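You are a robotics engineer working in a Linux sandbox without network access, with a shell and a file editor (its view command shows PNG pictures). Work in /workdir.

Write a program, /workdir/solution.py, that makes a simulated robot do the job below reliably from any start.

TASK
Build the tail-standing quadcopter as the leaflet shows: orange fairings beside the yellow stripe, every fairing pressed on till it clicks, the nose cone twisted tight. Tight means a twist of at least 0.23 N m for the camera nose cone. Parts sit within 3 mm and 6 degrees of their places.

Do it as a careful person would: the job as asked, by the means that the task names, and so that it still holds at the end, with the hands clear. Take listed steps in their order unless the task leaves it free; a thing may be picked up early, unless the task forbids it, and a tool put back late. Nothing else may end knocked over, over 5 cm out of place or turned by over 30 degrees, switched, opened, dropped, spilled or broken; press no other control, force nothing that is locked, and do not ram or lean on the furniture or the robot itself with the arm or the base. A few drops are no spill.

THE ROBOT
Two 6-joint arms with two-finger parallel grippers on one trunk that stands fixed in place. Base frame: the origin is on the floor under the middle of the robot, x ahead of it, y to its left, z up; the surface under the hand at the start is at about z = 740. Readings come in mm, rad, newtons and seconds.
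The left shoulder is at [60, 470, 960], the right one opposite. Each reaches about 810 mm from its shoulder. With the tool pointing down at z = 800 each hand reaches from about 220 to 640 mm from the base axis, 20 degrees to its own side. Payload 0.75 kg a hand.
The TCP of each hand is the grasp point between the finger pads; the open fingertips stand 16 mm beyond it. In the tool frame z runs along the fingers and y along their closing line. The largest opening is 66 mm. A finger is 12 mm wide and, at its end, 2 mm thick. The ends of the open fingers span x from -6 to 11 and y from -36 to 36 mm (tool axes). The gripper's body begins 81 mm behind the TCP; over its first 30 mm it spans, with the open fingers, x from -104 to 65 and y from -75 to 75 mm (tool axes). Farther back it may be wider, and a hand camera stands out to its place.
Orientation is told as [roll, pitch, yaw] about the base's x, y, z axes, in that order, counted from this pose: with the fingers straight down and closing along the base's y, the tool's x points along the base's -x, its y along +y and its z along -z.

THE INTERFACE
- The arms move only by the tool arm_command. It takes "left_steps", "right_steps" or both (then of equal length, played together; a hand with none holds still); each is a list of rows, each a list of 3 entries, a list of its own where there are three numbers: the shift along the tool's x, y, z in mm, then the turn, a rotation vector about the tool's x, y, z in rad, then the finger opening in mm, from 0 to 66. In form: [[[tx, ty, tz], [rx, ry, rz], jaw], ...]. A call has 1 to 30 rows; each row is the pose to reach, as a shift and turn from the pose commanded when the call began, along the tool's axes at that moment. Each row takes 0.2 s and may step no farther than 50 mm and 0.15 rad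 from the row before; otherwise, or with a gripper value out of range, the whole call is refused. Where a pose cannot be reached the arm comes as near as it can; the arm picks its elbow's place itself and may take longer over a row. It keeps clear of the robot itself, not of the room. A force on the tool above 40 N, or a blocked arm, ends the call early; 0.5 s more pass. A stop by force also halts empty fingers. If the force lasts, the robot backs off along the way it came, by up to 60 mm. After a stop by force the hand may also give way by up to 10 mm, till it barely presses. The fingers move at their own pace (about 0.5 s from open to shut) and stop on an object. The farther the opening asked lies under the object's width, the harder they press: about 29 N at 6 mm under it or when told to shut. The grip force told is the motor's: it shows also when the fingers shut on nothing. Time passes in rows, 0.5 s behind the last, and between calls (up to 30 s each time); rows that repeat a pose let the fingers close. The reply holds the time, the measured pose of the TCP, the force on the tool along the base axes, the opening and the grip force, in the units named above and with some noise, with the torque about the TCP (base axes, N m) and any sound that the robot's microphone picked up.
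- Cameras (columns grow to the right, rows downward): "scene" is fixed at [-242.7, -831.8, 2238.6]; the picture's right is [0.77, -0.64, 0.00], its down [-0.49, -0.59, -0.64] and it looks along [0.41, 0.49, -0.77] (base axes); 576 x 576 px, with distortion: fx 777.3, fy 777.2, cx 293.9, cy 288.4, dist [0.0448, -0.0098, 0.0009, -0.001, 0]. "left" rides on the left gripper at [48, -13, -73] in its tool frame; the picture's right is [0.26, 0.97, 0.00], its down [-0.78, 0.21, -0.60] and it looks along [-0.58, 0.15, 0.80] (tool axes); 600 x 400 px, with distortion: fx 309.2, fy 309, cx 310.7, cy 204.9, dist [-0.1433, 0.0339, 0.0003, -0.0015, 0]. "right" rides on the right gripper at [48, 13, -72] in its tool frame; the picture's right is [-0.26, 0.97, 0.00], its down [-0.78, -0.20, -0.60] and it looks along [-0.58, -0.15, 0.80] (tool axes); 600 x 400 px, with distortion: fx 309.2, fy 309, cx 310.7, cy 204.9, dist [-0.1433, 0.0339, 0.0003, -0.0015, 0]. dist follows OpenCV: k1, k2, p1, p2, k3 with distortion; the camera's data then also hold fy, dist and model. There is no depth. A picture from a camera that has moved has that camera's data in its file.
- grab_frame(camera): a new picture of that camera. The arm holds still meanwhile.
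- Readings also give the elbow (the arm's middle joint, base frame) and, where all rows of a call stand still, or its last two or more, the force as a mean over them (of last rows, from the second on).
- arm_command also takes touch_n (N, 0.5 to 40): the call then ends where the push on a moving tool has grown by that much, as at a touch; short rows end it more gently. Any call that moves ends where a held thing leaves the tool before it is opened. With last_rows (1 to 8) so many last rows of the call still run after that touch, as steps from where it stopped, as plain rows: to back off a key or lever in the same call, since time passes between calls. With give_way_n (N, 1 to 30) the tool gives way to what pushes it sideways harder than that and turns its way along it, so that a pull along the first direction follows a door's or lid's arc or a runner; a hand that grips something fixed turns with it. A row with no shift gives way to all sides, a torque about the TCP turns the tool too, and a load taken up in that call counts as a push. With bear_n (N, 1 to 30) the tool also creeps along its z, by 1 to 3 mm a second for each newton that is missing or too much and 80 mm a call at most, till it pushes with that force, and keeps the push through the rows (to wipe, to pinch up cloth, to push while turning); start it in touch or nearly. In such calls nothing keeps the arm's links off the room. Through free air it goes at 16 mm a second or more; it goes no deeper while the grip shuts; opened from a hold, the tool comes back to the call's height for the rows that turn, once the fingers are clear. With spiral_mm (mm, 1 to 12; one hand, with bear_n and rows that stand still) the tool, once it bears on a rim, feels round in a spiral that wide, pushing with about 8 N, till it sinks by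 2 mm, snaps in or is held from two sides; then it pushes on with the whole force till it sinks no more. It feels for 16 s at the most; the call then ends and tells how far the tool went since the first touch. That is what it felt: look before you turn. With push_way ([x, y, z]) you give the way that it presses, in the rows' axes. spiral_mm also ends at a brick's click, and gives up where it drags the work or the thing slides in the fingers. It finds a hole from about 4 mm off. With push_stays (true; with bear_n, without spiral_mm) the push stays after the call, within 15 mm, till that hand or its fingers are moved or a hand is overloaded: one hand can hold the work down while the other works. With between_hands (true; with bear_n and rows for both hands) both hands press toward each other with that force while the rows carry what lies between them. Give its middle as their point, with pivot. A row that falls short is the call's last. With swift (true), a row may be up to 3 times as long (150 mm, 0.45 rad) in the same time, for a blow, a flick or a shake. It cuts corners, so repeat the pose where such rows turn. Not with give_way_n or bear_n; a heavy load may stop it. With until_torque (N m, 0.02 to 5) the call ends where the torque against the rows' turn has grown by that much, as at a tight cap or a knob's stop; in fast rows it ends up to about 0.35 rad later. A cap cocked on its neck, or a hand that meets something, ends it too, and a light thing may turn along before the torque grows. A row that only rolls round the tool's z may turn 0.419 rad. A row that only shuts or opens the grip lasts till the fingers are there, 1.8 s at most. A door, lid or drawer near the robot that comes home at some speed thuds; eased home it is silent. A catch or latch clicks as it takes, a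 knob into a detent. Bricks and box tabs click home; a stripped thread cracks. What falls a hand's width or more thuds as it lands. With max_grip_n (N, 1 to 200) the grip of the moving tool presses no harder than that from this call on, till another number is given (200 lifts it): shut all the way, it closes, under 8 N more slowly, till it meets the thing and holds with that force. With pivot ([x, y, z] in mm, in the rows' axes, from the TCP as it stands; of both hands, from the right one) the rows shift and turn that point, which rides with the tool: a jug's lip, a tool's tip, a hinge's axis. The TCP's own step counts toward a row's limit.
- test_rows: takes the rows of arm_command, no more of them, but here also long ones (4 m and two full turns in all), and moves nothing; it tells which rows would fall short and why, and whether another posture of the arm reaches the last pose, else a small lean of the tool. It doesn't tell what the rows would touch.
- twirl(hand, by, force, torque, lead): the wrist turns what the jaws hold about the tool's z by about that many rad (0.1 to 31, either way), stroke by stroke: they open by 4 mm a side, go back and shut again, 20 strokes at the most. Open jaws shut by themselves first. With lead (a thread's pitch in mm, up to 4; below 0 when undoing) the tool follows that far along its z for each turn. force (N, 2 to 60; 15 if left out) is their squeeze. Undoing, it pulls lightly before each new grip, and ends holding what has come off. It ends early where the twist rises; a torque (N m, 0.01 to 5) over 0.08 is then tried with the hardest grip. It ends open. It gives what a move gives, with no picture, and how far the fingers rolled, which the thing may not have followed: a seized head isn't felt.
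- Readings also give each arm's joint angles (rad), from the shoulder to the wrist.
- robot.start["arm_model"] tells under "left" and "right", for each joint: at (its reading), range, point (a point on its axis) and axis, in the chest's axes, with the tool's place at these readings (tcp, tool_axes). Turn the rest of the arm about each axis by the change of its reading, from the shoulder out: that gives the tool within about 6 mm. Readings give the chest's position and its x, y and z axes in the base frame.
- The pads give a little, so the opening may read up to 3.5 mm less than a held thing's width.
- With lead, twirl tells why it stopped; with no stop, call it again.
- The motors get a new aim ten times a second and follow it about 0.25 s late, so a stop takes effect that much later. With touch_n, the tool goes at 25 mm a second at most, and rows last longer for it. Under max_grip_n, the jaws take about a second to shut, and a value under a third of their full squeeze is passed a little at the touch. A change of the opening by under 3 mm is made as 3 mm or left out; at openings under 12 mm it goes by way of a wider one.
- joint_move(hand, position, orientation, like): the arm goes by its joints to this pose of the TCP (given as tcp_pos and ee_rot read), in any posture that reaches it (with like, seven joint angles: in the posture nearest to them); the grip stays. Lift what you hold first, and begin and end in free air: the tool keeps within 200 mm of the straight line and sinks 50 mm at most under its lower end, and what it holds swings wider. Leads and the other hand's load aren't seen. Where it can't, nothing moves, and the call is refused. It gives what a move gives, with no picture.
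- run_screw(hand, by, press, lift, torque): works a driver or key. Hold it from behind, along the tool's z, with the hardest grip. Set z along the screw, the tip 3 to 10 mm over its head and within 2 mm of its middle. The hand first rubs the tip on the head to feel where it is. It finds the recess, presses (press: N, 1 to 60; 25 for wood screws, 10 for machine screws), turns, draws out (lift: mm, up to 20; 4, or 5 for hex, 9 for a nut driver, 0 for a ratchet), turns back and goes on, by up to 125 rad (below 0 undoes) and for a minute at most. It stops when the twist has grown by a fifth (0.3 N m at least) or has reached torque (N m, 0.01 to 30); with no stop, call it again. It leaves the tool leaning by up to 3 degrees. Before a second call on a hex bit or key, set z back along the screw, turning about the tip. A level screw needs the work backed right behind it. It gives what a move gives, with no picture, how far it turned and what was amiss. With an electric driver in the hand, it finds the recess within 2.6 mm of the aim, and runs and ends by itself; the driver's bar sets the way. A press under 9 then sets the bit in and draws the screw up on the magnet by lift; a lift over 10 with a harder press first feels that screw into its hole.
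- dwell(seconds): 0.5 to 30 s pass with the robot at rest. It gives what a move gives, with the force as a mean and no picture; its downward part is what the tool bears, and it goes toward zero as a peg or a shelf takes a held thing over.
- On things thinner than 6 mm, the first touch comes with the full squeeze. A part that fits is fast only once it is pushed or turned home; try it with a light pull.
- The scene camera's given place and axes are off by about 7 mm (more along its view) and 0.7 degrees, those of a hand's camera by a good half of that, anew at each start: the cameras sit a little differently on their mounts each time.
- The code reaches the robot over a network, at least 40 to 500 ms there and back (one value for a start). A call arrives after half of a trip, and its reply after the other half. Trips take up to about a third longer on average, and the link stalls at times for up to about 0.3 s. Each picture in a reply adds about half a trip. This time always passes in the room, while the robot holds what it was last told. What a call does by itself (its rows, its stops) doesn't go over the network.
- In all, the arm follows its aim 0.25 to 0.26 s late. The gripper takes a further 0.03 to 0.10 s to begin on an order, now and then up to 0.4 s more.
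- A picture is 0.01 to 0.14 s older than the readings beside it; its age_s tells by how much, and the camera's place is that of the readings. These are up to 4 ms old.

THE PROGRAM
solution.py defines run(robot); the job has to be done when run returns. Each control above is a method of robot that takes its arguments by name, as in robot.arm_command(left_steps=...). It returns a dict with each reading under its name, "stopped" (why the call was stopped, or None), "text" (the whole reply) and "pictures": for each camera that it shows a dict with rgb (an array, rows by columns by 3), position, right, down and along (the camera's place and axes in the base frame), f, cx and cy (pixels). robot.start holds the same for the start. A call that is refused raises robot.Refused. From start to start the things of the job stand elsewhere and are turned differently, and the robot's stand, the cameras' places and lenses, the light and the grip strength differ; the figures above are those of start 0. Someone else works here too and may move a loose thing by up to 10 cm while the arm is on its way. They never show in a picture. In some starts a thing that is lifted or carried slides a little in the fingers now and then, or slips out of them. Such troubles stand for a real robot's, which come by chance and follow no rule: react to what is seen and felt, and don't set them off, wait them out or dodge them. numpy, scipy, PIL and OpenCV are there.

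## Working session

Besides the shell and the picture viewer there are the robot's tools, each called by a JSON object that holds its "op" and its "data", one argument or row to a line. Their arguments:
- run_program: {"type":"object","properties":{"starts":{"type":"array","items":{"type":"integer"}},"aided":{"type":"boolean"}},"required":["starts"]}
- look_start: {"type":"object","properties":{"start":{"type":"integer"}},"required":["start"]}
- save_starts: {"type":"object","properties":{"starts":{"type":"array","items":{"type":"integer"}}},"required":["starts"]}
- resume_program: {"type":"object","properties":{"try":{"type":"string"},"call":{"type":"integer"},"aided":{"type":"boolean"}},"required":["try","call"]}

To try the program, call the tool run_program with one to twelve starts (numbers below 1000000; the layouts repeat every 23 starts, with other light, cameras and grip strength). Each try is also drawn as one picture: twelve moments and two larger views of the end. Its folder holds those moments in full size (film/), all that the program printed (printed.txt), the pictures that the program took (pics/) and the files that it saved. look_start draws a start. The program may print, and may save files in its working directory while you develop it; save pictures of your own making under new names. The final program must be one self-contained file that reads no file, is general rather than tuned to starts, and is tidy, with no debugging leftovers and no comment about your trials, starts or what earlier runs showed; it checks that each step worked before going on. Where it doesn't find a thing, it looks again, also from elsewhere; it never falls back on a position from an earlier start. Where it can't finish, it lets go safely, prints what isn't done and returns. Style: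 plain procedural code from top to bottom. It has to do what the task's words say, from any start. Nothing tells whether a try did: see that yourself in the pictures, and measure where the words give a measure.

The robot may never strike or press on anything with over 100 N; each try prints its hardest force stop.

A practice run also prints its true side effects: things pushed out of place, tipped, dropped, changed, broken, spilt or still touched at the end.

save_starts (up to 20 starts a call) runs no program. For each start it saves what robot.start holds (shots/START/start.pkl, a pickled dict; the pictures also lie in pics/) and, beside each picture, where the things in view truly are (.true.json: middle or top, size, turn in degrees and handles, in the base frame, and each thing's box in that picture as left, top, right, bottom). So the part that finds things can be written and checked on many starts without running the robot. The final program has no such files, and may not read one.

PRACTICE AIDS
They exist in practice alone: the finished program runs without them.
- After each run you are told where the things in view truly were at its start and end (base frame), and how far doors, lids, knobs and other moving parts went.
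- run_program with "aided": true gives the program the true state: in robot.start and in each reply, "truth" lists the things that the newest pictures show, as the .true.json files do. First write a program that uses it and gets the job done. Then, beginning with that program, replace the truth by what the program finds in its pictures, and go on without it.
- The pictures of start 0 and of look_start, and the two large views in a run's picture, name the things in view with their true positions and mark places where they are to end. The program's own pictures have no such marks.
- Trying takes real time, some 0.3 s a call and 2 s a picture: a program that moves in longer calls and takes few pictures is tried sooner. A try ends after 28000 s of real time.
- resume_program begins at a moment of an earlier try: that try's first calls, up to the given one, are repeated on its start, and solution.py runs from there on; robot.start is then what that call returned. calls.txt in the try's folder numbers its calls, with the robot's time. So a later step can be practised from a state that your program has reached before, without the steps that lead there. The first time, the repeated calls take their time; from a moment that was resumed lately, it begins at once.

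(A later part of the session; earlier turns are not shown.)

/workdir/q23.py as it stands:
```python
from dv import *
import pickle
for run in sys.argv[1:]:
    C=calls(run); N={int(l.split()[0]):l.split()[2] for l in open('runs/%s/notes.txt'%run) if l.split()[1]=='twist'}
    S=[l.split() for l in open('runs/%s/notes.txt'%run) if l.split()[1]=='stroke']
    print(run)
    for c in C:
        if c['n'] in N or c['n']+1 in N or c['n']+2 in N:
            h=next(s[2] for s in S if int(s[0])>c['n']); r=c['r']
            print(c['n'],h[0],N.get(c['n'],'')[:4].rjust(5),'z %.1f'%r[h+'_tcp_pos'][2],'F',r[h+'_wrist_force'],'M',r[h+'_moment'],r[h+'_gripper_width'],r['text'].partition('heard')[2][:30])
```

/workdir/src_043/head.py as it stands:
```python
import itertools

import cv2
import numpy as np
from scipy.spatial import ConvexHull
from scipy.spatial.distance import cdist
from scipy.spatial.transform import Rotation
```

```bash
cd /workdir; python3 q23.py 043_start198 | head -100; cat cr.py; sed -n '878,975p' runs/043_start198/calls.txt | cut -c1-100 | grep -n grab
```

```text
043_start198
787 l       z 907.2 F [2.6, -2.3, 4.3] M [0.12, 0.13, -0.03] 65.5 
788 l       z 906.4 F [-4.7, 5.7, 2.4] M [-0.24, -0.06, 0.06] 54.6 
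789 l  -4.4 z 906.0 F [10.5, -13.3, 1.2] M [0.16, 0.11, 0.17] 54.6 
790 l  -9.1 z 905.7 F [9.1, -13.0, 1.6] M [0.21, 0.15, 0.18] 54.2 
791 l  -13. z 905.0 F [9.1, -12.2, 2.6] M [0.15, 0.21, 0.13] 54.2 
792 l  -18. z 904.8 F [9.5, -11.3, 1.2] M [0.22, 0.18, 0.14] 54.2 
793 l  -22. z 904.3 F [9.5, -9.3, 1.6] M [0.18, 0.23, 0.06] 54.2 
794 l  -27. z 903.8 F [-2.0, 2.6, 3.4] M [0.05, -0.16, 0.05] 54.2 
795 l  -32. z 903.3 F [-10.2, 9.3, 2.6] M [0.08, -0.11, 0.07] 54.2 
796 l  -36. z 902.8 F [-12.2, 12.4, 2.8] M [-0.01, -0.22, 0.12] 54.2 
797 l  -40. z 902.3 F [-14.1, 11.6, 2.8] M [-0.05, -0.18, 0.12] 54.2 
798 l  -45. z 901.6 F [-13.0, 11.5, 2.8] M [-0.03, -0.18, 0.14] 54.2 
799 l  -50. z 901.2 F [-13.6, 11.5, 2.1] M [-0.04, -0.22, 0.16] 54.2 
800 l  -55. z 900.7 F [-13.9, 11.1, 2.6] M [-0.03, -0.22, 0.18] 54.2 
801 l  -59. z 900.4 F [-14.9, 11.0, 1.0] M [-0.09, -0.17, 0.11] 54.2 
812 l       z 904.1 F [2.0, -3.1, 3.0] M [0.15, 0.12, -0.03] 65.9 
813 l       z 903.9 F [-1.4, 1.1, 3.0] M [0.1, 0.06, 0.13] 54.6 
814 l  -4.1 z 903.5 F [10.8, -15.1, 0.5] M [0.14, 0.14, 0.18] 54.6 
815 l  -8.8 z 903.0 F [9.6, -12.8, 1.2] M [0.21, 0.16, 0.19] 54.6 
816 l  -13. z 902.2 F [9.7, -13.5, 1.7] M [0.19, 0.19, 0.19] 54.6 
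817 l  -18. z 901.7 F [11.7, -13.2, 0.6] M [0.18, 0.01, 0.17] 54.6 
818 l  -22. z 901.1 F [10.4, -11.4, 1.7] M [0.27, 0.15, 0.22] 54.6 
819 l  -27. z 900.4 F [10.6, -11.7, 0.8] M [0.28, 0.17, 0.22] 54.6 
820 l  -32. z 899.8 F [-8.2, 7.4, -1.0] M [-0.06, -0.23, 0.3] 54.6 
821 l  -36. z 899.3 F [-14.1, 12.7, 2.4] M [0.01, -0.02, 0.29] 54.6 
822 l  -40. z 898.8 F [-14.3, 14.4, 2.6] M [0.0, -0.05, 0.38] 54.6 
823 l  -45. z 898.4 F [-15.4, 13.4, 3.8] M [0.01, -0.06, 0.39] 54.6 
824 l  -49. z 897.8 F [-12.5, 9.3, 1.2] M [-0.09, -0.03, 0.89] 55.0 
838 l       z 899.0 F [2.3, -3.3, 3.1] M [0.15, 0.12, 0.05] 65.9 
839 l       z 898.9 F [-6.6, 6.1, 1.9] M [0.09, -0.11, 0.21] 54.6 
840 l  4.00 z 899.1 F [16.0, -12.9, -1.5] M [-0.03, 0.12, -0.38] 54.6 
841 l  9.02 z 899.8 F [4.2, -2.4, -4.1] M [-0.3, -0.06, -0.36] 54.6 
842 l  13.3 z 900.1 F [14.9, -12.0, 0.1] M [0.08, 0.38, -0.33] 54.6 
843 l  18.1 z 900.5 F [15.0, -13.1, -0.6] M [0.07, 0.4, -0.25] 54.6 
844 l  22.5 z 901.0 F [13.2, -12.2, -1.2] M [0.13, 0.37, -0.24] 54.6 
845 l  27.4 z 901.5 F [2.6, -1.5, -3.8] M [-0.29, -0.15, -0.1] 54.6 
846 l  31.9 z 902.3 F [-10.9, 13.1, 0.5] M [0.05, 0.12, -0.1] 54.6 
847 l  36.7 z 902.7 F [-11.7, 14.1, 0.7] M [-0.15, 0.14, -0.16] 54.6 
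848 l  40.8 z 903.5 F [-11.1, 14.3, -0.7] M [-0.18, -0.09, -0.16] 54.6 
849 l  45.5 z 904.0 F [-11.7, 14.5, -0.9] M [-0.2, -0.12, -0.15] 54.6 
850 l  50.2 z 904.6 F [-10.8, 14.9, 0.2] M [-0.14, -0.05, -0.19] 54.6 
851 l  54.9 z 905.1 F [-10.8, 14.7, -1.1] M [-0.19, -0.06, -0.2] 54.6 
852 l  59.4 z 905.4 F [-11.8, 14.9, -2.1] M [-0.11, -0.05, -0.13] 54.6 
867 l       z 900.6 F [2.0, -1.9, 2.2] M [0.11, 0.11, -0.01] 65.5 
868 l       z 900.5 F [-7.5, 6.7, 1.8] M [0.04, -0.15, 0.17] 54.6 
869 l  4.41 z 900.8 F [9.8, -8.4, -2.8] M [-0.25, -0.17, -0.12] 54.6 
870 l  9.21 z 901.5 F [3.2, -2.2, -4.0] M [-0.15, -0.17, -0.12] 54.6 
871 l  13.6 z 901.9 F [15.6, -12.9, -0.9] M [0.15, 0.2, -0.15] 54.6 
872 l  18.1 z 902.3 F [15.3, -13.2, -0.1] M [0.12, 0.26, -0.17] 54.6 
873 l  22.8 z 902.8 F [3.7, -3.0, -4.1] M [-0.23, -0.16, -0.1] 54.6 
874 l  27.4 z 903.3 F [13.2, -12.2, -0.8] M [0.13, 0.29, -0.13] 54.6 
875 l  32.0 z 908.1 F [2.1, -1.1, 0.5] M [0.13, 0.12, -0.08] 54.6 
876 l  36.4 z 907.3 F [-10.6, 13.1, 1.5] M [-0.11, 0.01, -0.13] 54.6 
877 l  41.1 z 907.9 F [-10.1, 12.7, 0.6] M [-0.01, -0.09, -0.13] 54.6 
878 l  45.8 z 908.4 F [-4.5, 9.1, 1.4] M [0.02, 0.04, -0.12] 54.6 
879 l  50.5 z 908.7 F [-9.5, 13.6, 0.9] M [-0.05, -0.04, -0.16] 54.6 
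926 l       z 908.6 F [2.0, -1.0, 4.1] M [0.14, 0.1, -0.06] 65.5 
927 l       z 908.3 F [-1.6, 2.7, 3.5] M [0.1, 0.08, 0.09] 55.0 
928 l  -4.5 z 907.2 F [11.3, -13.4, 0.4] M [0.22, 0.11, 0.14] 55.0 
929 l  -8.9 z 906.9 F [12.1, -14.3, 1.1] M [0.1, 0.02, 0.12] 55.0 
930 l  -13. z 906.7 F [7.0, -8.3, -1.3] M [-0.07, -0.09, 0.07] 55.0 
931 l  -18. z 906.5 F [-5.7, 5.3, -0.7] M [-0.1, -0.2, 0.16] 55.0 
932 l  -22. z 906.5 F [-13.3, 12.7, 2.0] M [-0.08, -0.13, 0.12] 55.0 
933 l  -27. z 906.3 F [-12.6, 11.3, 2.1] M [-0.1, -0.16, 0.13] 55.0 
934 l  -31. z 906.2 F [-5.8, 6.2, 4.5] M [0.04, -0.01, 0.13] 55.0 
935 l  -36. z 905.7 F [-5.8, 4.8, 3.2] M [0.04, 0.05, 0.11] 55.0 
936 l  -41. z 905.5 F [-0.7, -0.3, 6.9] M [0.15, 0.21, 0.02] 55.0 
937 l  -45. z 905.3 F [-12.8, 10.0, 1.3] M [-0.12, -0.1, 0.17] 55.0 
938 l  -50. z 905.1 F [-12.7, 9.1, 1.1] M [-0.07, -0.02, 0.17] 55.0 
939 l  -54. z 904.9 F [-14.0, 10.3, 1.8] M [-0.07, 0.02, 0.18] 55.0 
940 l  -59. z 904.7 F [-13.9, 8.7, 2.6] M [-0.07, -0.03, 0.17] 55.0 
# cr.py cols size mm RUN/call[:kind] ... crops around the thing of that kind nearest the tool (state after the picture)
from dv import *
cols,size,mm=map(int,sys.argv[1:4]); ims=[]; LL={}; run=None
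for a in sys.argv[4:]:
    a,_,kind=a.partition(':'); r,_,n=a.rpartition('/'); run=r or run
    if run not in LL: LL={run:load(run)}
    e=min(LL[run],key=lambda e:abs(e['n']-int(n))); v=view_of(e); c=e['cam']
    if 'after' in e: world.update(copy.deepcopy(e['after'])[0])
    tip=apply(tool_pose(c),[0,0,40]) if c in HANDS else world['jig'][:3,3]
    ts=[apply(t['T'],middle_of(KINDS[t['kind']]['shape'])) for t in world['things'] if t['kind']==kind or not kind]
    ts=[p for p in ts if in_picture(v,pixels_of(v,p[None]))[0]] or [tip]
    p=min(ts,key=lambda p:np.linalg.norm(p-tip)); w=min(mm*sharpness(v,pose(p)),399)
    im=cv2.resize(overlay(v,bodies_but(),3,(p,w,w),0.55),(size,size),interpolation=cv2.INTER_AREA); cv2.putText(im,'%s/%d'%(run[9:],e['n']),(2,12),0,0.45,(255,255,0)); ims.append(im)
mont(ims,'v/a.png',cols)
6:883 1642.1 s grab_frame
8:885 1645.4 s grab_frame
10:887 1648.7 s grab_frame
12:889 1651.0 s grab_frame
15:892 1661.5 s grab_frame
17:894 1663.8 s grab_frame
19:896 1665.7 s grab_frame
22:899 1675.3 s grab_frame
26:903 1686.8 s grab_frame
28:905 1689.3 s grab_frame
30:907 1691.2 s grab_frame
33:910 1700.9 s grab_frame
37:914 1712.4 s grab_frame
39:916 1714.7 s grab_frame
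41:918 1716.6 s grab_frame
44:921 1726.8 s grab_frame
46:923 1729.0 s grab_frame
67:944 1761.6 s grab_frame
69:946 1764.2 s grab_frame
71:948 1766.5 s grab_frame
73:950 1770.4 s grab_frame
76:953 1780.0 s grab_frame
79:956 1784.6 s grab_frame
82:959 1789.2 s grab_frame
85:962 1793.8 s grab_frame
88:965 1798.4 s grab_frame
91:968 1803.0 s grab_frame
94:971 1807.5 s grab_frame
```

```bash
cd /workdir; python3 cr.py 4 320 130 043_start198/775:cone 805:cone 828:cone 856:cone 883:cone 887:cone 892:cone 921:cone 923:cone 944:cone 950:cone 971:cone
```

```text
(no output)
```

View /workdir/v/a.png

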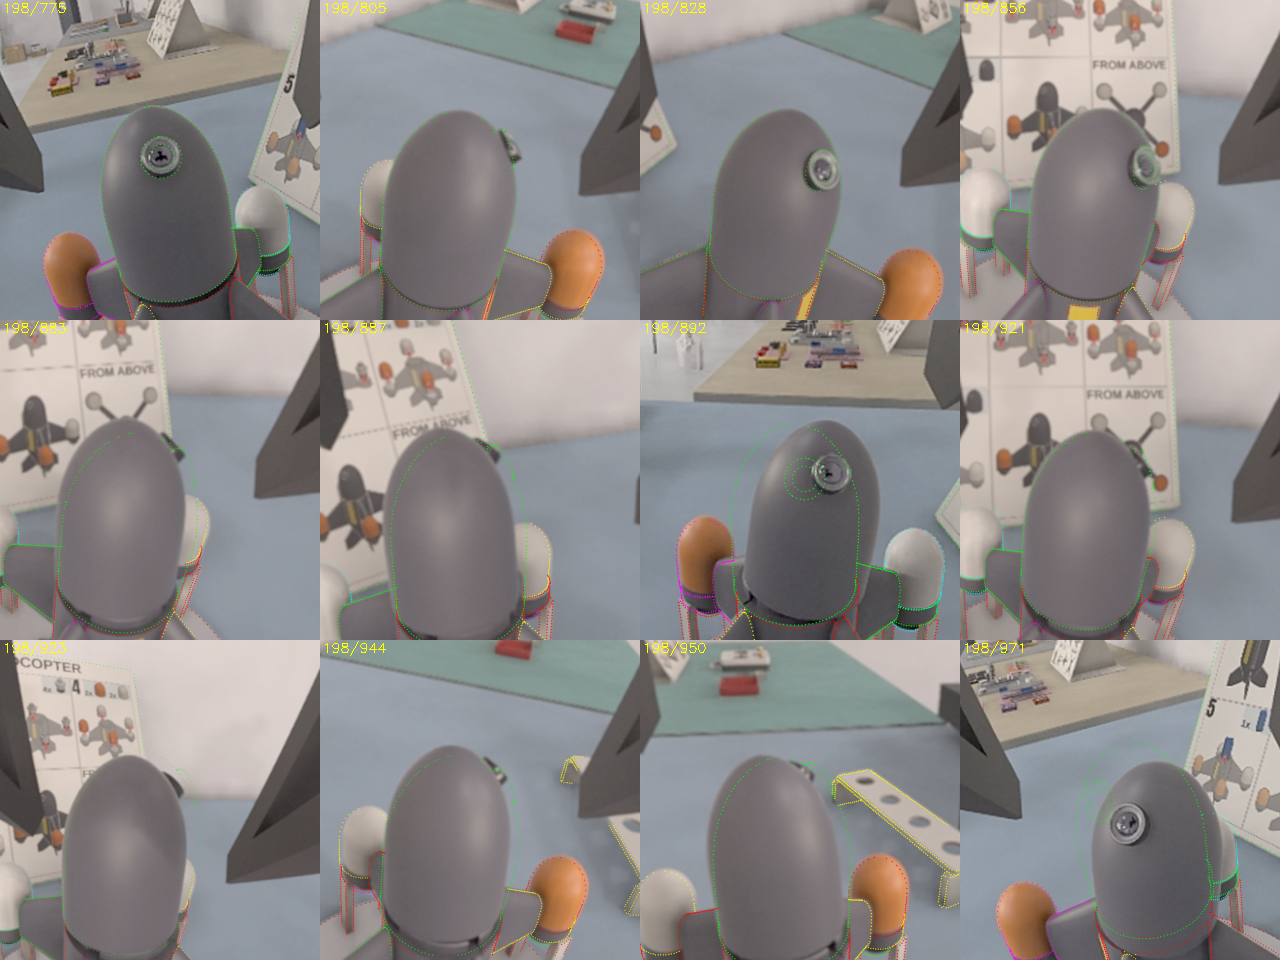

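```bash
cd /workdir; ls runs/043_start198 | grep -v cp_; cat runs/043_start198/printed.txt | tail -5; cat src/arm.py
```

```text
calls.pkl
calls.txt
film
film.png
log.pkl
notes.txt
pics
printed.txt
solution.py
Not done: nose cone twisted tight
real 1887 {'joint_move': 2, 'arm_command': 1539, 'grab_frame': 231, 'dwell': 18}
MB 152 cpu 90


# ---------------------------------------------------------------- the arms and their errors

HANDS = ('left', 'right')
TABLE_HEIGHT = 740.0
DOWN = np.diag([-1.0, 1.0, -1.0])
UPPER_ARM, FOREARM, HAND_LENGTH, ELBOW_OFFSET = 305.85, 300.0, 199.75, 0.19595
JOINT_SIGNS = {'left': np.array([-1, 1, 1, -1, 1, -1]), 'right': np.ones(6)}
JOINT_LOW = np.array([-2.0, -1.6, 0.0, -2.95, 0.12, -2.95])
JOINT_HIGH = np.array([2.0, 1.215, 2.9, 2.95, 2.15, 2.95])
# Per arm: offsets of the six joints, shift and turn of its base, shift and turn of its camera on the mount.
ARM_ERRORS = np.r_[0.025, 0.008, 0.008, 0.06, 0.03, 0.04, [5, 5, 2], [0.007] * 3, [3] * 3, [0.006] * 3]

# How far the joints give, in rad per N m, and how far an aim must lead to move them when they bear no load.
GIVE = np.array([0.005, 0.003, 0.003, 0.010, 0.008, 0.015])
STICTION = np.array([0.0036, 0.0028, 0.0028, 0.002, 0.002, 0.004])

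world = {}
arms = {}


def other(hand):
    return HANDS[1 - HANDS.index(hand)]


def chain(hand, q, errors=np.zeros(18)):
    """Tool pose, joint axes and points on them, for joint readings q and the given errors of the arm."""
    q = q + errors[:6]
    shoulder = arms[hand]['shoulder'] + errors[6:9]
    base = turn(errors[9:12]) @ Rz(q[0])
    forearm = base @ Ry(q[1] + q[2])
    rolled = forearm @ Rz(q[3])
    R = rolled @ Ry(q[4]) @ Rz(q[5])
    elbow = shoulder + base @ Ry(q[1] + ELBOW_OFFSET)[:, 2] * UPPER_ARM
    wrist = elbow + forearm[:, 2] * FOREARM
    axes = np.array([base[:, 2], base[:, 1], base[:, 1], forearm[:, 2], rolled[:, 1], R[:, 2]])
    return pose(wrist + R[:, 2] * HAND_LENGTH, R), axes, np.array([shoulder, shoulder, elbow, wrist, wrist, wrist])


def turn_slopes(axes, points, place):
    """Nudges of a pose at place, one column for a unit turn about each axis."""
    return np.vstack([np.cross(axes, place - points).T, axes.T])


def tool_at(hand, q):
    return chain(hand, q, arms[hand]['errors'])[0]


def tool_pose(hand):
    return tool_at(hand, arms[hand]['q'])


def camera_mount(hand):
    return nudged(arms[hand]['mount'], arms[hand]['errors'][12:])


def camera_slopes(hand, q, place):
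    """Nudges of a pose at place that rides with the camera, one column for each error of the arm."""
    tool, axes, points = chain(hand, q, arms[hand]['errors'])
    eye = (tool @ camera_mount(hand))[:3, 3]
    shifts = np.eye(6)[:, :3]
    return np.hstack([turn_slopes(axes, points, place), shifts, turn_slopes(np.eye(3), points[0], place),
                      shifts @ tool[:3, :3], turn_slopes(tool[:3, :3].T, eye, place)])


def joints_for(hand, T, reach=601.0):
    """Joint readings that put the true tool at T, or None."""
    errors = arms[hand]['errors']
    T = inv(pose(arms[hand]['shoulder'] + errors[6:9], turn(errors[9:12]))) @ T
    wrist = T[:3, 3] - HAND_LENGTH * T[:3, 2]
    span = np.linalg.norm(wrist)
    if not 200 < span < reach:
        return None
    bend = np.arccos((span ** 2 - UPPER_ARM ** 2 - FOREARM ** 2) / (2 * UPPER_ARM * FOREARM))
    rise = np.arctan2(np.hypot(*wrist[:2]), wrist[2]) - np.arctan2(FOREARM * np.sin(bend), UPPER_ARM + FOREARM * np.cos(bend))
    base = np.arctan2(wrist[1], wrist[0])
    M = (Rz(base) @ Ry(rise + bend)).T @ T[:3, :3]
    q = np.array([base, rise - ELBOW_OFFSET, bend + ELBOW_OFFSET, np.arctan2(M[1, 2], M[0, 2]),
                  np.arccos(np.clip(M[2, 2], -1, 1)), np.arctan2(M[2, 1], -M[2, 0])]) - errors[:6]
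    return q if np.all((q > JOINT_LOW) & (q < JOINT_HIGH)) else None


def leaning(heading, lean, roll=0.0):
    """Tool axes with the fingers leaning from the vertical toward the heading."""
    return Rz(heading) @ Ry(-lean) @ DOWN @ Rz(roll)


def read_pose(hand, reply):
    return pose(reply[hand + '_tcp_pos'], Rotation.from_euler('xyz', reply[hand + '_ee_rot']).as_matrix() @ DOWN)


def take_readings(reply):
    """Keep the reply; the coarse joint readings are sharpened by the finer reading of the tool's pose."""
    world['reply'] = reply
    scale = np.repeat([1 / 0.12, 1 / 0.001], 3)
    for hand in HANDS:
        q = np.delete(reply[hand + '_joint angles'], 2) * JOINT_SIGNS[hand]
        T, axes, points = chain(hand, q)
        J = turn_slopes(axes, points, T[:3, 3]) * scale[:, None]
        arms[hand]['q'] = q + np.linalg.solve(J.T @ J + np.eye(6) / 0.0015 ** 2, J.T @ (gap(read_pose(hand, reply), T) * scale))
        arms[hand]['width'] = reply[hand + '_gripper_width']
    return reply


def begin(robot):
    start = robot.start
    world.clear()
    world.update(robot=robot, sightings=[], things=[], pictures=0, heard='', ready=False, slack=0.0, entered=set())
    world['jig'] = world['first_jig'] = pose((0, 0, TABLE_HEIGHT))
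    for hand in HANDS:
        arms[hand] = dict(shoulder=np.round(np.add(start['chest position'], start['arm_model'][hand]['point'][1])),
                          mount=inv(read_pose(hand, start)) @ make_view(start['pictures'][hand])['told'],
                          errors=np.zeros(18), jaw=66.0, held=None, adrift=True)
    take_readings(start)
    for hand in HANDS:
        arms[hand]['aim'] = arms[hand]['q'].copy()


# ---------------------------------------------------------------- moving

def rows_between(hand, first, last, pace):
    """Joint vectors from first to last, so close that each makes a row."""
    for count in itertools.count(1):
        path = [first + (last - first) * k / count for k in range(count + 1)]
        poses = [chain(hand, q)[0] for q in path]
        steps = np.array([gap(b, a) for a, b in zip(poses, poses[1:])])
        longest = max(np.linalg.norm(steps[:, :3], axis=1).max() / pace, np.linalg.norm(steps[:, 3:], axis=1).max() / 0.14)
        if longest <= 1 and np.abs(last - first).max() / count < 0.2:
            return path[1:]


def play(hand, aims, pace=45.0, hold=0):
    """Lead the arm's aim through these joint vectors. Tells whether all rows ran."""
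    arm = arms[hand]
    if arm['adrift']:
        settle(hand)
    path = [q for a, b in zip([arm['aim']] + list(aims), aims) for q in rows_between(hand, a, b, pace)]
    path += path[-1:] * hold
    for first in range(0, len(path), 28):
        part = path[first:first + 28]
        back = inv(chain(hand, arm['aim'])[0])
        steps = [back @ chain(hand, q)[0] for q in part]
        rows = [[S[:3, 3].tolist(), turn_of(S[:3, :3]).tolist(), float(arm['jaw'])] for S in steps]
        try:
            reply = take_readings(world['robot'].arm_command(**{hand + '_steps': rows}))
        except world['robot'].Refused:
            return False
        world['heard'] += reply['text'].partition('heard')[2]
        arm['aim'] = part[-1]
        if reply['stopped'] or 'approached as far as' in reply['text']:
            arm.update(aim=arm['q'] + dead_band(hand, arm['q'])[0], adrift=True)
            return False
    return True


def settle(hand):
    """Make the arm's aim known again after a call that ended early: a move by the joints sets it outright."""
    arm, robot = arms[hand], world['robot']
    arm.update(aim=arm['q'] + dead_band(hand, arm['q'])[0], adrift=False)
    T = chain(hand, arm['aim'])[0]
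    try:
        take_readings(robot.joint_move(hand=hand, position=T[:3, 3].tolist(),
                                       orientation=Rotation.from_matrix(T[:3, :3] @ DOWN).as_euler('xyz').tolist(),
                                       like=np.insert(arm['aim'] * JOINT_SIGNS[hand], 2, 0).tolist()))
    except robot.Refused:
        arm['aim'] = arm['q'].copy()


def dead_band(hand, q):
    """Middle and half width of the range of aims, counted from q, in which sag and friction keep the joints at q."""
    tool, axes, points = chain(hand, q)
    loads = ((7.85, (points[0] + points[2]) / 2, 2), (7.16, (points[2] + points[3]) / 2, 3), (7.06, apply(tool, [-15, 0, -105]), 6))
    torque = sum(-weight / 1000 * turn_slopes(axes, points, place)[2] * (np.arange(6) < joints) for weight, place, joints in loads)
    return -GIVE * torque, STICTION + 0.0015 * np.abs(torque)


def aims_for(hand, path, start):
    """Aims that lead the joints along the path by as much as sag and friction hold them back."""
    aims, at = [], start
    for q in path:
        way = np.sign(q - at) * (np.abs(q - at) > 0.0006)
        middle, half = dead_band(hand, q)
        aims.append(q + middle + way * half)
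        at = np.where(way != 0, q, at)
    return aims


def drive(hand, path, pace=45.0, hold=1):
    return play(hand, aims_for(hand, path, arms[hand]['q']), pace, hold)


def within_reach(hand, T, reach=602.0):
    """T, drawn level toward the shoulder as far as the arm's length demands."""
    wrist = T[:3, 3] - HAND_LENGTH * T[:3, 2] - arms[hand]['shoulder'] - arms[hand]['errors'][6:9]
    excess = np.hypot(*wrist[:2]) - np.sqrt(max(reach ** 2 - wrist[2] ** 2, 0))
    return pose(-max(excess, 0) * unit(wrist * [1, 1, 0])) @ T


def straight(hand, first, last, step=12.0):
    """Joint vectors along the straight way between two tool poses, or None where part of it is out of reach."""
    way = gap(last, first)
    count = int(max(np.linalg.norm(way[:3]) / step, np.linalg.norm(way[3:]) / 0.1)) + 1
    path = [joints_for(hand, within_reach(hand, nudged(first, way * k / count), 603.5), 604.0) for k in range(1, count + 1)]
    return None if any(q is None for q in path) else path


def glide(hand, goal, step=12.0, hold=1):
    path = straight(hand, tool_pose(hand), goal, step)
    return path is not None and drive(hand, path, hold=hold)


def hover(hand, goal, point, good, tries, rise=10.0):
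    """Come down onto the goal over and over, each time allowing for the last miss, till a point of the tool misses it
    by so little that good(miss, tries so far) holds. Tells whether it came near.

    Every joint arrives moving, and the same way each time, so that its friction acts alike."""
    arm = arms[hand]
    q, over = joints_for(hand, goal, 604.0), joints_for(hand, within_reach(hand, raised(goal, rise), 604.0), 604.5)
    if q is None or over is None:
        return False
    tool, axes, points = chain(hand, q, arm['errors'])
    J = turn_slopes(axes, points, apply(tool, point))
    back = np.where(np.linalg.solve(J, np.eye(6)[2]) < 0, -1, 1) * np.maximum(np.abs(over - q), [0.005, 0.005, 0.006, 0.012, 0.012, 0.012])
    aims = aims_for(hand, [over] + [q + share * back for share in (1, 0.6, 0.35, 0.15, 0)], q)
    trim = np.zeros(6)
    for k in range(tries):
        if not play(hand, [aims[n] + trim for n in (0, 0, 1, 1, 2, 3, 4, 5)], hold=2):
            return False
        miss = apply(tool_pose(hand), point) - apply(goal, point)
        if good(miss, k):
            break
        trim -= J[:3].T @ np.linalg.solve(J[:3] @ J[:3].T + 30.0 ** 2 * np.eye(3), np.clip(miss, -3, 3) * [0.6, 0.6, 0.4])
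    note('hover', k + 1, miss)
    return np.hypot(*miss[:2]) < 3 and miss[2] < 6


def ease(hand, shift):
    """Go on by a small shift from where the tool is, keeping the lead that the joints have."""
    arm = arms[hand]
    start = tool_pose(hand)
    path = straight(hand, start, pose(shift) @ start, 2.0)
    return path is not None and play(hand, [q + arm['aim'] - arm['q'] for q in path], hold=1)


def bear(hand, force, point, base, rows=3):
    """Push down on a point of the tool with a force in N, by leading the aim beyond base as far as the joints give."""
    arm = arms[hand]
    tool, axes, points = chain(hand, arm['q'])
    aim = base - GIVE * turn_slopes(axes, points, apply(tool, point))[2] * force / 1000
    return play(hand, [arm['aim'] + (aim - arm['aim']) * (k + 1) / rows for k in range(rows)], hold=2)


def relax(hand):
    """Take back whatever lead or push the aim has, so that the tool stays where it is when the fingers open."""
    return play(hand, [arms[hand]['q'] + dead_band(hand, arms[hand]['q'])[0]], hold=1)


def set_jaw(hand, opening):
    arms[hand]['jaw'] = opening
    return play(hand, [arms[hand]['aim']], hold=3)
```

```bash
cd /workdir; cat src/hand.py; grep -n "CONE\|LENS\|nose" src/parts.py src/plan.py src/find.py src/head.py
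```

```text
# ---------------------------------------------------------------- the gripper's shape

def finger_shape(side):
    """One finger in tool axes, with the inner face of its tip at y = 0."""
    shape = new_shape()
    sections = ((-1.2, 7.8, 0, 2.4, 16.7), (-13.8, 14.8, 3.3, 16.5, -17), (-20.8, 19, 5.4, 23.5, -35), (-27, 22, 7.5, 26.5, -50))
    blade = [(x, y, z) for x0, x1, y0, y1, z in sections for x in (x0, x1) for y in (y0, y1)]
    knuckle = [(18.3 + 9.6 * np.cos(a), y, -49.7 + 9.6 * np.sin(a)) for a in np.arange(12) * np.pi / 6 for y in (7, 26.5)]
    root = list(itertools.product((-38, 16), (7, 29), (-80, -46)))
    for corners in (blade, knuckle, root):
        add_hull(shape, np.array(corners) * [1, side, 1])
    return shape


FINGERS = {side: finger_shape(side) for side in (-1, 1)}


def fingers_of(hand):
    return [(FINGERS[side], tool_pose(hand) @ pose((0, side * arms[hand]['width'] / 2, 0))) for side in (-1, 1)]


def finger_free(hand, view):
    """The part of a hand camera's picture that its own fingers leave free."""
    doubt = np.sqrt(np.diag(world['spread'])[18 * HANDS.index(hand):][12:15].max())
    return cv2.distanceTransform(1 - cover(view, fingers_of(hand)), cv2.DIST_L2, 3) > 3 + 7 * doubt


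FINGER_BALLS = np.array([(x, y, z, r) for xs, y, z, r in (
    ((1, 5.5), 1.5, 14.5, 2.2), ((-1, 3, 7), 3, 9, 3.2), ((-3, 2, 7), 5, 2, 4.5), ((-5, 1, 7), 7.3, -7, 5.8),
    ((-7, 0.5, 8), 10, -17, 7.5), ((-10, 0, 9), 13, -30, 9.5), ((-16, 0, 17), 17, -47, 11.5), ((-8, 11), 17, -65, 14)) for x in xs])
PALM_BALLS = np.array([(x, y, -92, 17) for x in (-3, 11) for y in range(-60, 61, 20)]
                      + [(x, y, -82, 14) for x in (35, 52) for y in (-14, 0, 14)]
                      + [(-83, y, -115, 32) for y in (-8, 8)] + [(-45, 0, -118, 22), (-8, 0, -125, 34), (-5, 0, -160, 38), (0, 0, -200, 42)])


# The room that is wanted around each sphere of the two fingers, the palm and the arm.
MARGINS = np.repeat([6.0, 15.0, 30.0], [2 * len(FINGER_BALLS), len(PALM_BALLS), 12])
TRUNK = new_shape()
add_hull(TRUNK, list(itertools.product((-300, 200), (-700, 700), (600, 845))))


def balls_of(hand, q, width):
    """Spheres (x, y, z, radius) that cover the gripper and the arm."""
    tool, _, points = chain(hand, q, arms[hand]['errors'])
    finger = FINGER_BALLS + [0, width / 2, 0, 0]
    balls = np.vstack([finger, finger * [1, -1, 1, 1], PALM_BALLS])
    balls[:, :3] = apply(tool, balls[:, :3])
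    share = np.linspace(0.15, 1, 6)[:, None]
    links = [np.c_[points[a] + share * (points[b] - points[a]), np.full(6, radius)] for a, b, radius in ((3, 2, 42), (2, 1, 60))]
    return np.vstack([balls] + links)


def balls_in(shape, T):
    """Points at the middles and corners of a body's hulls, as spheres without size."""
    points = np.vstack([np.vstack([corners[::len(corners) // 24 + 1], middle]) for _, middle, _, corners in shape['hulls']])
    return np.c_[apply(T, points), np.zeros(len(points))]


def solids_of(bodies):
    """The planes, middles and radii of the bodies' hulls, in the base frame."""
    hulls = [(planes @ inv(T), apply(T, middle), radius) for shape, T in bodies for planes, middle, radius, _ in shape['hulls']]
    planes, middles, radii = zip(*hulls)
    return planes, np.array(middles), np.array(radii)


def gaps(balls, solids, enough=30.0):
    """How far each sphere is from the nearest solid, or enough."""
    planes, middles, radii = solids
    least = np.full(len(balls), enough)
    for k in np.flatnonzero((cdist(balls[:, :3], middles) - balls[:, 3:] - radii < enough).any(0)):
        least = np.minimum(least, (balls[:, :3] @ planes[k][:, :3].T + planes[k][:, 3]).max(1) - balls[:, 3])
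    return least
src/parts.py:9:LENS = pose((-19.9, 0, 62.35), Ry(-1.19))
src/parts.py:83:    add_arc(shape, 7.72, 0, LENS)
src/parts.py:84:    add_arc(shape, 4.73, 0, LENS)
src/parts.py:85:    add_lathe(shape, [(7.72, -4), (7.72, 0)], LENS)
src/parts.py:129:FAIRING, CONE, BATTERY, MOTOR = bullet_shape(17.55, 14.7, 19.7, 42.0), cone_shape(), battery_shape(), motor_shape()
src/plan.py:23:CONE_HEADINGS = np.arange(24) * np.pi / 12
src/plan.py:41:    cone=(pinch((0, 0, 22), CONE_HEADINGS, LEANS, 54.5, (66, 62)) + pinch((0, 0, 33), CONE_HEADINGS, LEANS, 54.5, (66, 62), 1)
src/plan.py:42:          + pinch((0, 0, 43), CONE_HEADINGS, LEANS, 53.5, (66, 62), 3, 'makeshift')
src/plan.py:43:          + pinch((0, 0, 43), CONE_HEADINGS, LEANS[-4:], 52.0, (66, 62), 5, 'makeshift', short=7)
src/plan.py:49:SEATS = dict(slot=(71, 58, 50), ring=(22.4, 18, 13), stand=(22.4, 18, 10), cap=(FLANGE_TOP, 2.8, 0), bay=(56, 52, 25), nose=(6, 4.4, 3),
src/plan.py:52:CLEAR_HEIGHTS = dict(slot=83, ring=40, stand=40, cap=27, bay=68, nose=34, table=15)
src/plan.py:83:            + [('battery', ('bay', 0)), ('cone', ('nose', 0))])
src/find.py:44:    cone=kind_of(CONE, 'dark', 1, FULL, 0, [pose()], (1, 0, -0.31)),
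```

```bash
cd /workdir; for r in runs/03[4-9]* runs/04*; do [ -f $r/notes.txt ] && grep -q "stroke" $r/notes.txt && echo "$(basename $r) $(awk '/fitted \(nose/{print "fit", $(NF-3), $NF; l=last} $2=="lens"{last=$3" "$4} $2=="stroke"{if(!s){print "lens0",l}; s=1; print "|",$3,$4,$5,$6}' $r/notes.txt | tr '\n' ' ' | cut -c1-200) $(grep ' lens ' $r/notes.txt | tail -1 | cut -d' ' -f1,3,4)"; done
```

```text
034_start70 fit 2.5 0.01] lens0 True 90.21 | right 0.15 34.92 132.44 | right 0.75 -1.84 131.12  606 True 90.21
034_start71 fit 2.0 -0.03] lens0 True 88.80 | left 0.21 31.24 131.59 | right 0.76 -3.42 130.54  568 True 88.80
034_start72 fit 3.0 0.02] lens0 True 90.64 | right 0.16 30.03 131.92 | right 0.84 -2.00 131.30  540 True 90.64
034_start81 fit 2.9 0.11] fit 2.5 0.02] lens0 True 91.89 | left 0.19 32.14 132.09 | right 0.92 -2.31 131.23  652 True 91.89
034_start90 fit 2.2 0.02] lens0 True 91.74 | left 0.19 28.28 132.01 | left 0.86 0.69 130.94  583 True 91.74
036_start101 fit 2.4 -0.02] lens0 True 89.39 | right 0.19 33.63 132.65 | left 0.72 -0.77 130.93 | left 0.97 -1.04 130.87  876 True 89.39
036_start104 fit 2.5 0.16] fit 2.6 -0.03] lens0 True 89.02 | right 0.18 33.56 132.22 | right 0.84 -2.18 131.24  671 True 89.02
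036_start106 fit 2.3 0.01] lens0 True 91.03 | left 0.19 36.00 131.94 | left 0.75 0.23 131.02  643 True 91.03
036_start107 fit 2.0 0.01] lens0 True 90.84 | left 0.15 29.32 132.11 | left 0.87 -11.44 131.09  737 True 90.84
036_start108 fit 2.6 0.00] lens0 True 90.08 | right 0.16 29.55 132.19 | left 0.72 -1.27 131.02 | left 1.18 -0.61 131.59  610 True 90.08
036_start109 fit 2.2 -0.01] lens0 True 91.40 | right 0.21 29.23 131.79 | right 0.96 -3.47 131.17  712 True 91.40
036_start110 fit 4.6 0.07] fit 2.8 0.05] lens0 True 92.43 | left 0.21 30.37 132.19 | left 0.86 -0.18 131.33  572 True 92.43
036_start118 fit 2.5 -0.00] lens0 True 90.57 | right 0.18 28.22 132.37 | right 0.84 -3.41 130.96  591 True 90.57
040_start138 fit 2.0 0.04] lens0 True 91.96 | left 0.17 29.69 131.84 | right 0.96 -0.54 131.93  580 True 91.96
040_start140 fit 1.9 -0.01] lens0 True 90.07 | left 0.18 28.56 132.03 | left 0.86 -1.13 131.22  575 True 90.07
040_start142 fit 2.6 -0.02] lens0 True 89.99 | left 0.14 34.59 131.99 | right 1.05 -2.27 131.37  586 True 89.99
040_start148 fit 2.5 0.04] lens0 True 92.28 | right 0.17 32.67 132.11 | right 0.81 0.68 131.67  639 True 92.28
040_start151 fit 1.2 0.04] lens0 True 92.11 | right 0.16 31.24 132.13 | right 1.35 -16.08 130.31  573 True 92.11
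040_start153 fit 2.7 -3.1] fit 1.7 0.04] lens0 True 93.05 | right 0.17 34.33 131.93 | right 0.96 -2.46 131.58  769 True 93.05
040_start159 fit 2.0 -0.02] lens0 True 89.07 | left 0.21 30.79 131.91 | left 0.73 -1.94 131.14  606 True 89.07
041_start138 fit 3.0 0.00] lens0 True 107.14 | right 0.18 54.84 132.30 | right 1.11 8.31 131.79 | right 0.00 70.17 133.56 | left 0.00 125.71 134.05 fit 2.3 0.04] | right 0.17 35.43 132.58 | right 1.07 0.49 131.86  234 True 92.59
041_start141 fit 2.6 -0.03] lens0 True 105.25 | right 0.19 47.75 132.29 | right 0.72 13.73 130.46 | right 0.92 17.29 131.53 | right 0.00 73.82 132.91 | right 0.00 127.24 134.08 fit 2.7 0.05] | right 0.19 37.42 132 241 True 92.61
041_start145 fit 2.4 -0.06] lens0 True 103.16 | right 0.17 43.71 132.20 | right 0.74 12.16 131.33 | right 0.00 76.39 133.16 | right 0.00 115.24 133.59 fit 2.0 -0.04] | right 0.17 31.52 132.95 | right 0.91 -4.96 13 212 True 87.33
042_start166 fit 2.3 0.05] lens0 True 94.52 | left 0.20 30.79 132.00 | right 1.27 1.05 131.56  575 True 94.52
042_start167 fit 2.8 0.01] lens0 True 92.08 | right 0.16 31.83 131.98 | right 1.13 -2.07 130.95  616 True 92.08
042_start168 fit 2.5 0.07] lens0 True 94.36 | right 0.16 39.30 132.17 | left 0.78 3.94 130.88  553 True 94.36
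042_start169 fit 3.0 0.04] lens0 True 93.50 | left 0.18 31.44 131.82 | left 0.76 2.15 130.69  590 True 93.50
043_start185 fit 3.2 -0.01] lens0 True 89.33 | right 0.17 34.50 132.74 | left 0.73 -0.87 131.09  637 True 89.33
043_start187 fit 2.6 0.02] lens0 True 91.25 | right 0.16 33.99 132.43 | right 0.75 -0.71 131.33  538 True 91.25
043_start193 fit 2.9 -0.03] lens0 True 89.23 | left 0.20 28.28 132.26 | right 0.87 -2.61 131.13  636 True 89.23
043_start195 fit 2.2 0.03] lens0 True 92.62 | right 0.20 34.79 132.93 | left 1.07 8.20 130.78  636 True 0.93
043_start196 fit 2.6 0.06] lens0 True 94.26 | left 0.20 31.77 131.92 | left 0.78 1.81 130.94  599 True 94.26
043_start198 fit 2.4 0.02] lens0 True 91.59 | left 0.18 31.33 133.02 | left 0.89 -14.58 131.42 | left 0.00 49.10 132.49 | left 0.00 106.56 132.41 | left 0.18 33.52 137.80  859 True 43.53
043_start200 fit 2.9 -0.01] lens0 True 89.56 | left 0.20 33.03 131.88 | right 1.00 -1.72 130.82  546 True 89.56
043_start201 fit 2.8 0.02] lens0 True 92.34 | right 0.18 31.59 131.70 | right 0.86 -1.56 131.26  563 True 92.34
043_start202 fit 4.3 -0.04] lens0 True 87.58 | right 0.20 34.91 132.34 | left 0.76 -9.12 131.14  623 True -0.44
043_start203 fit 2.4 0.00] lens0 True 90.27 | right 0.22 34.70 132.04 | right 0.73 -1.95 131.09  651 True 90.27
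```

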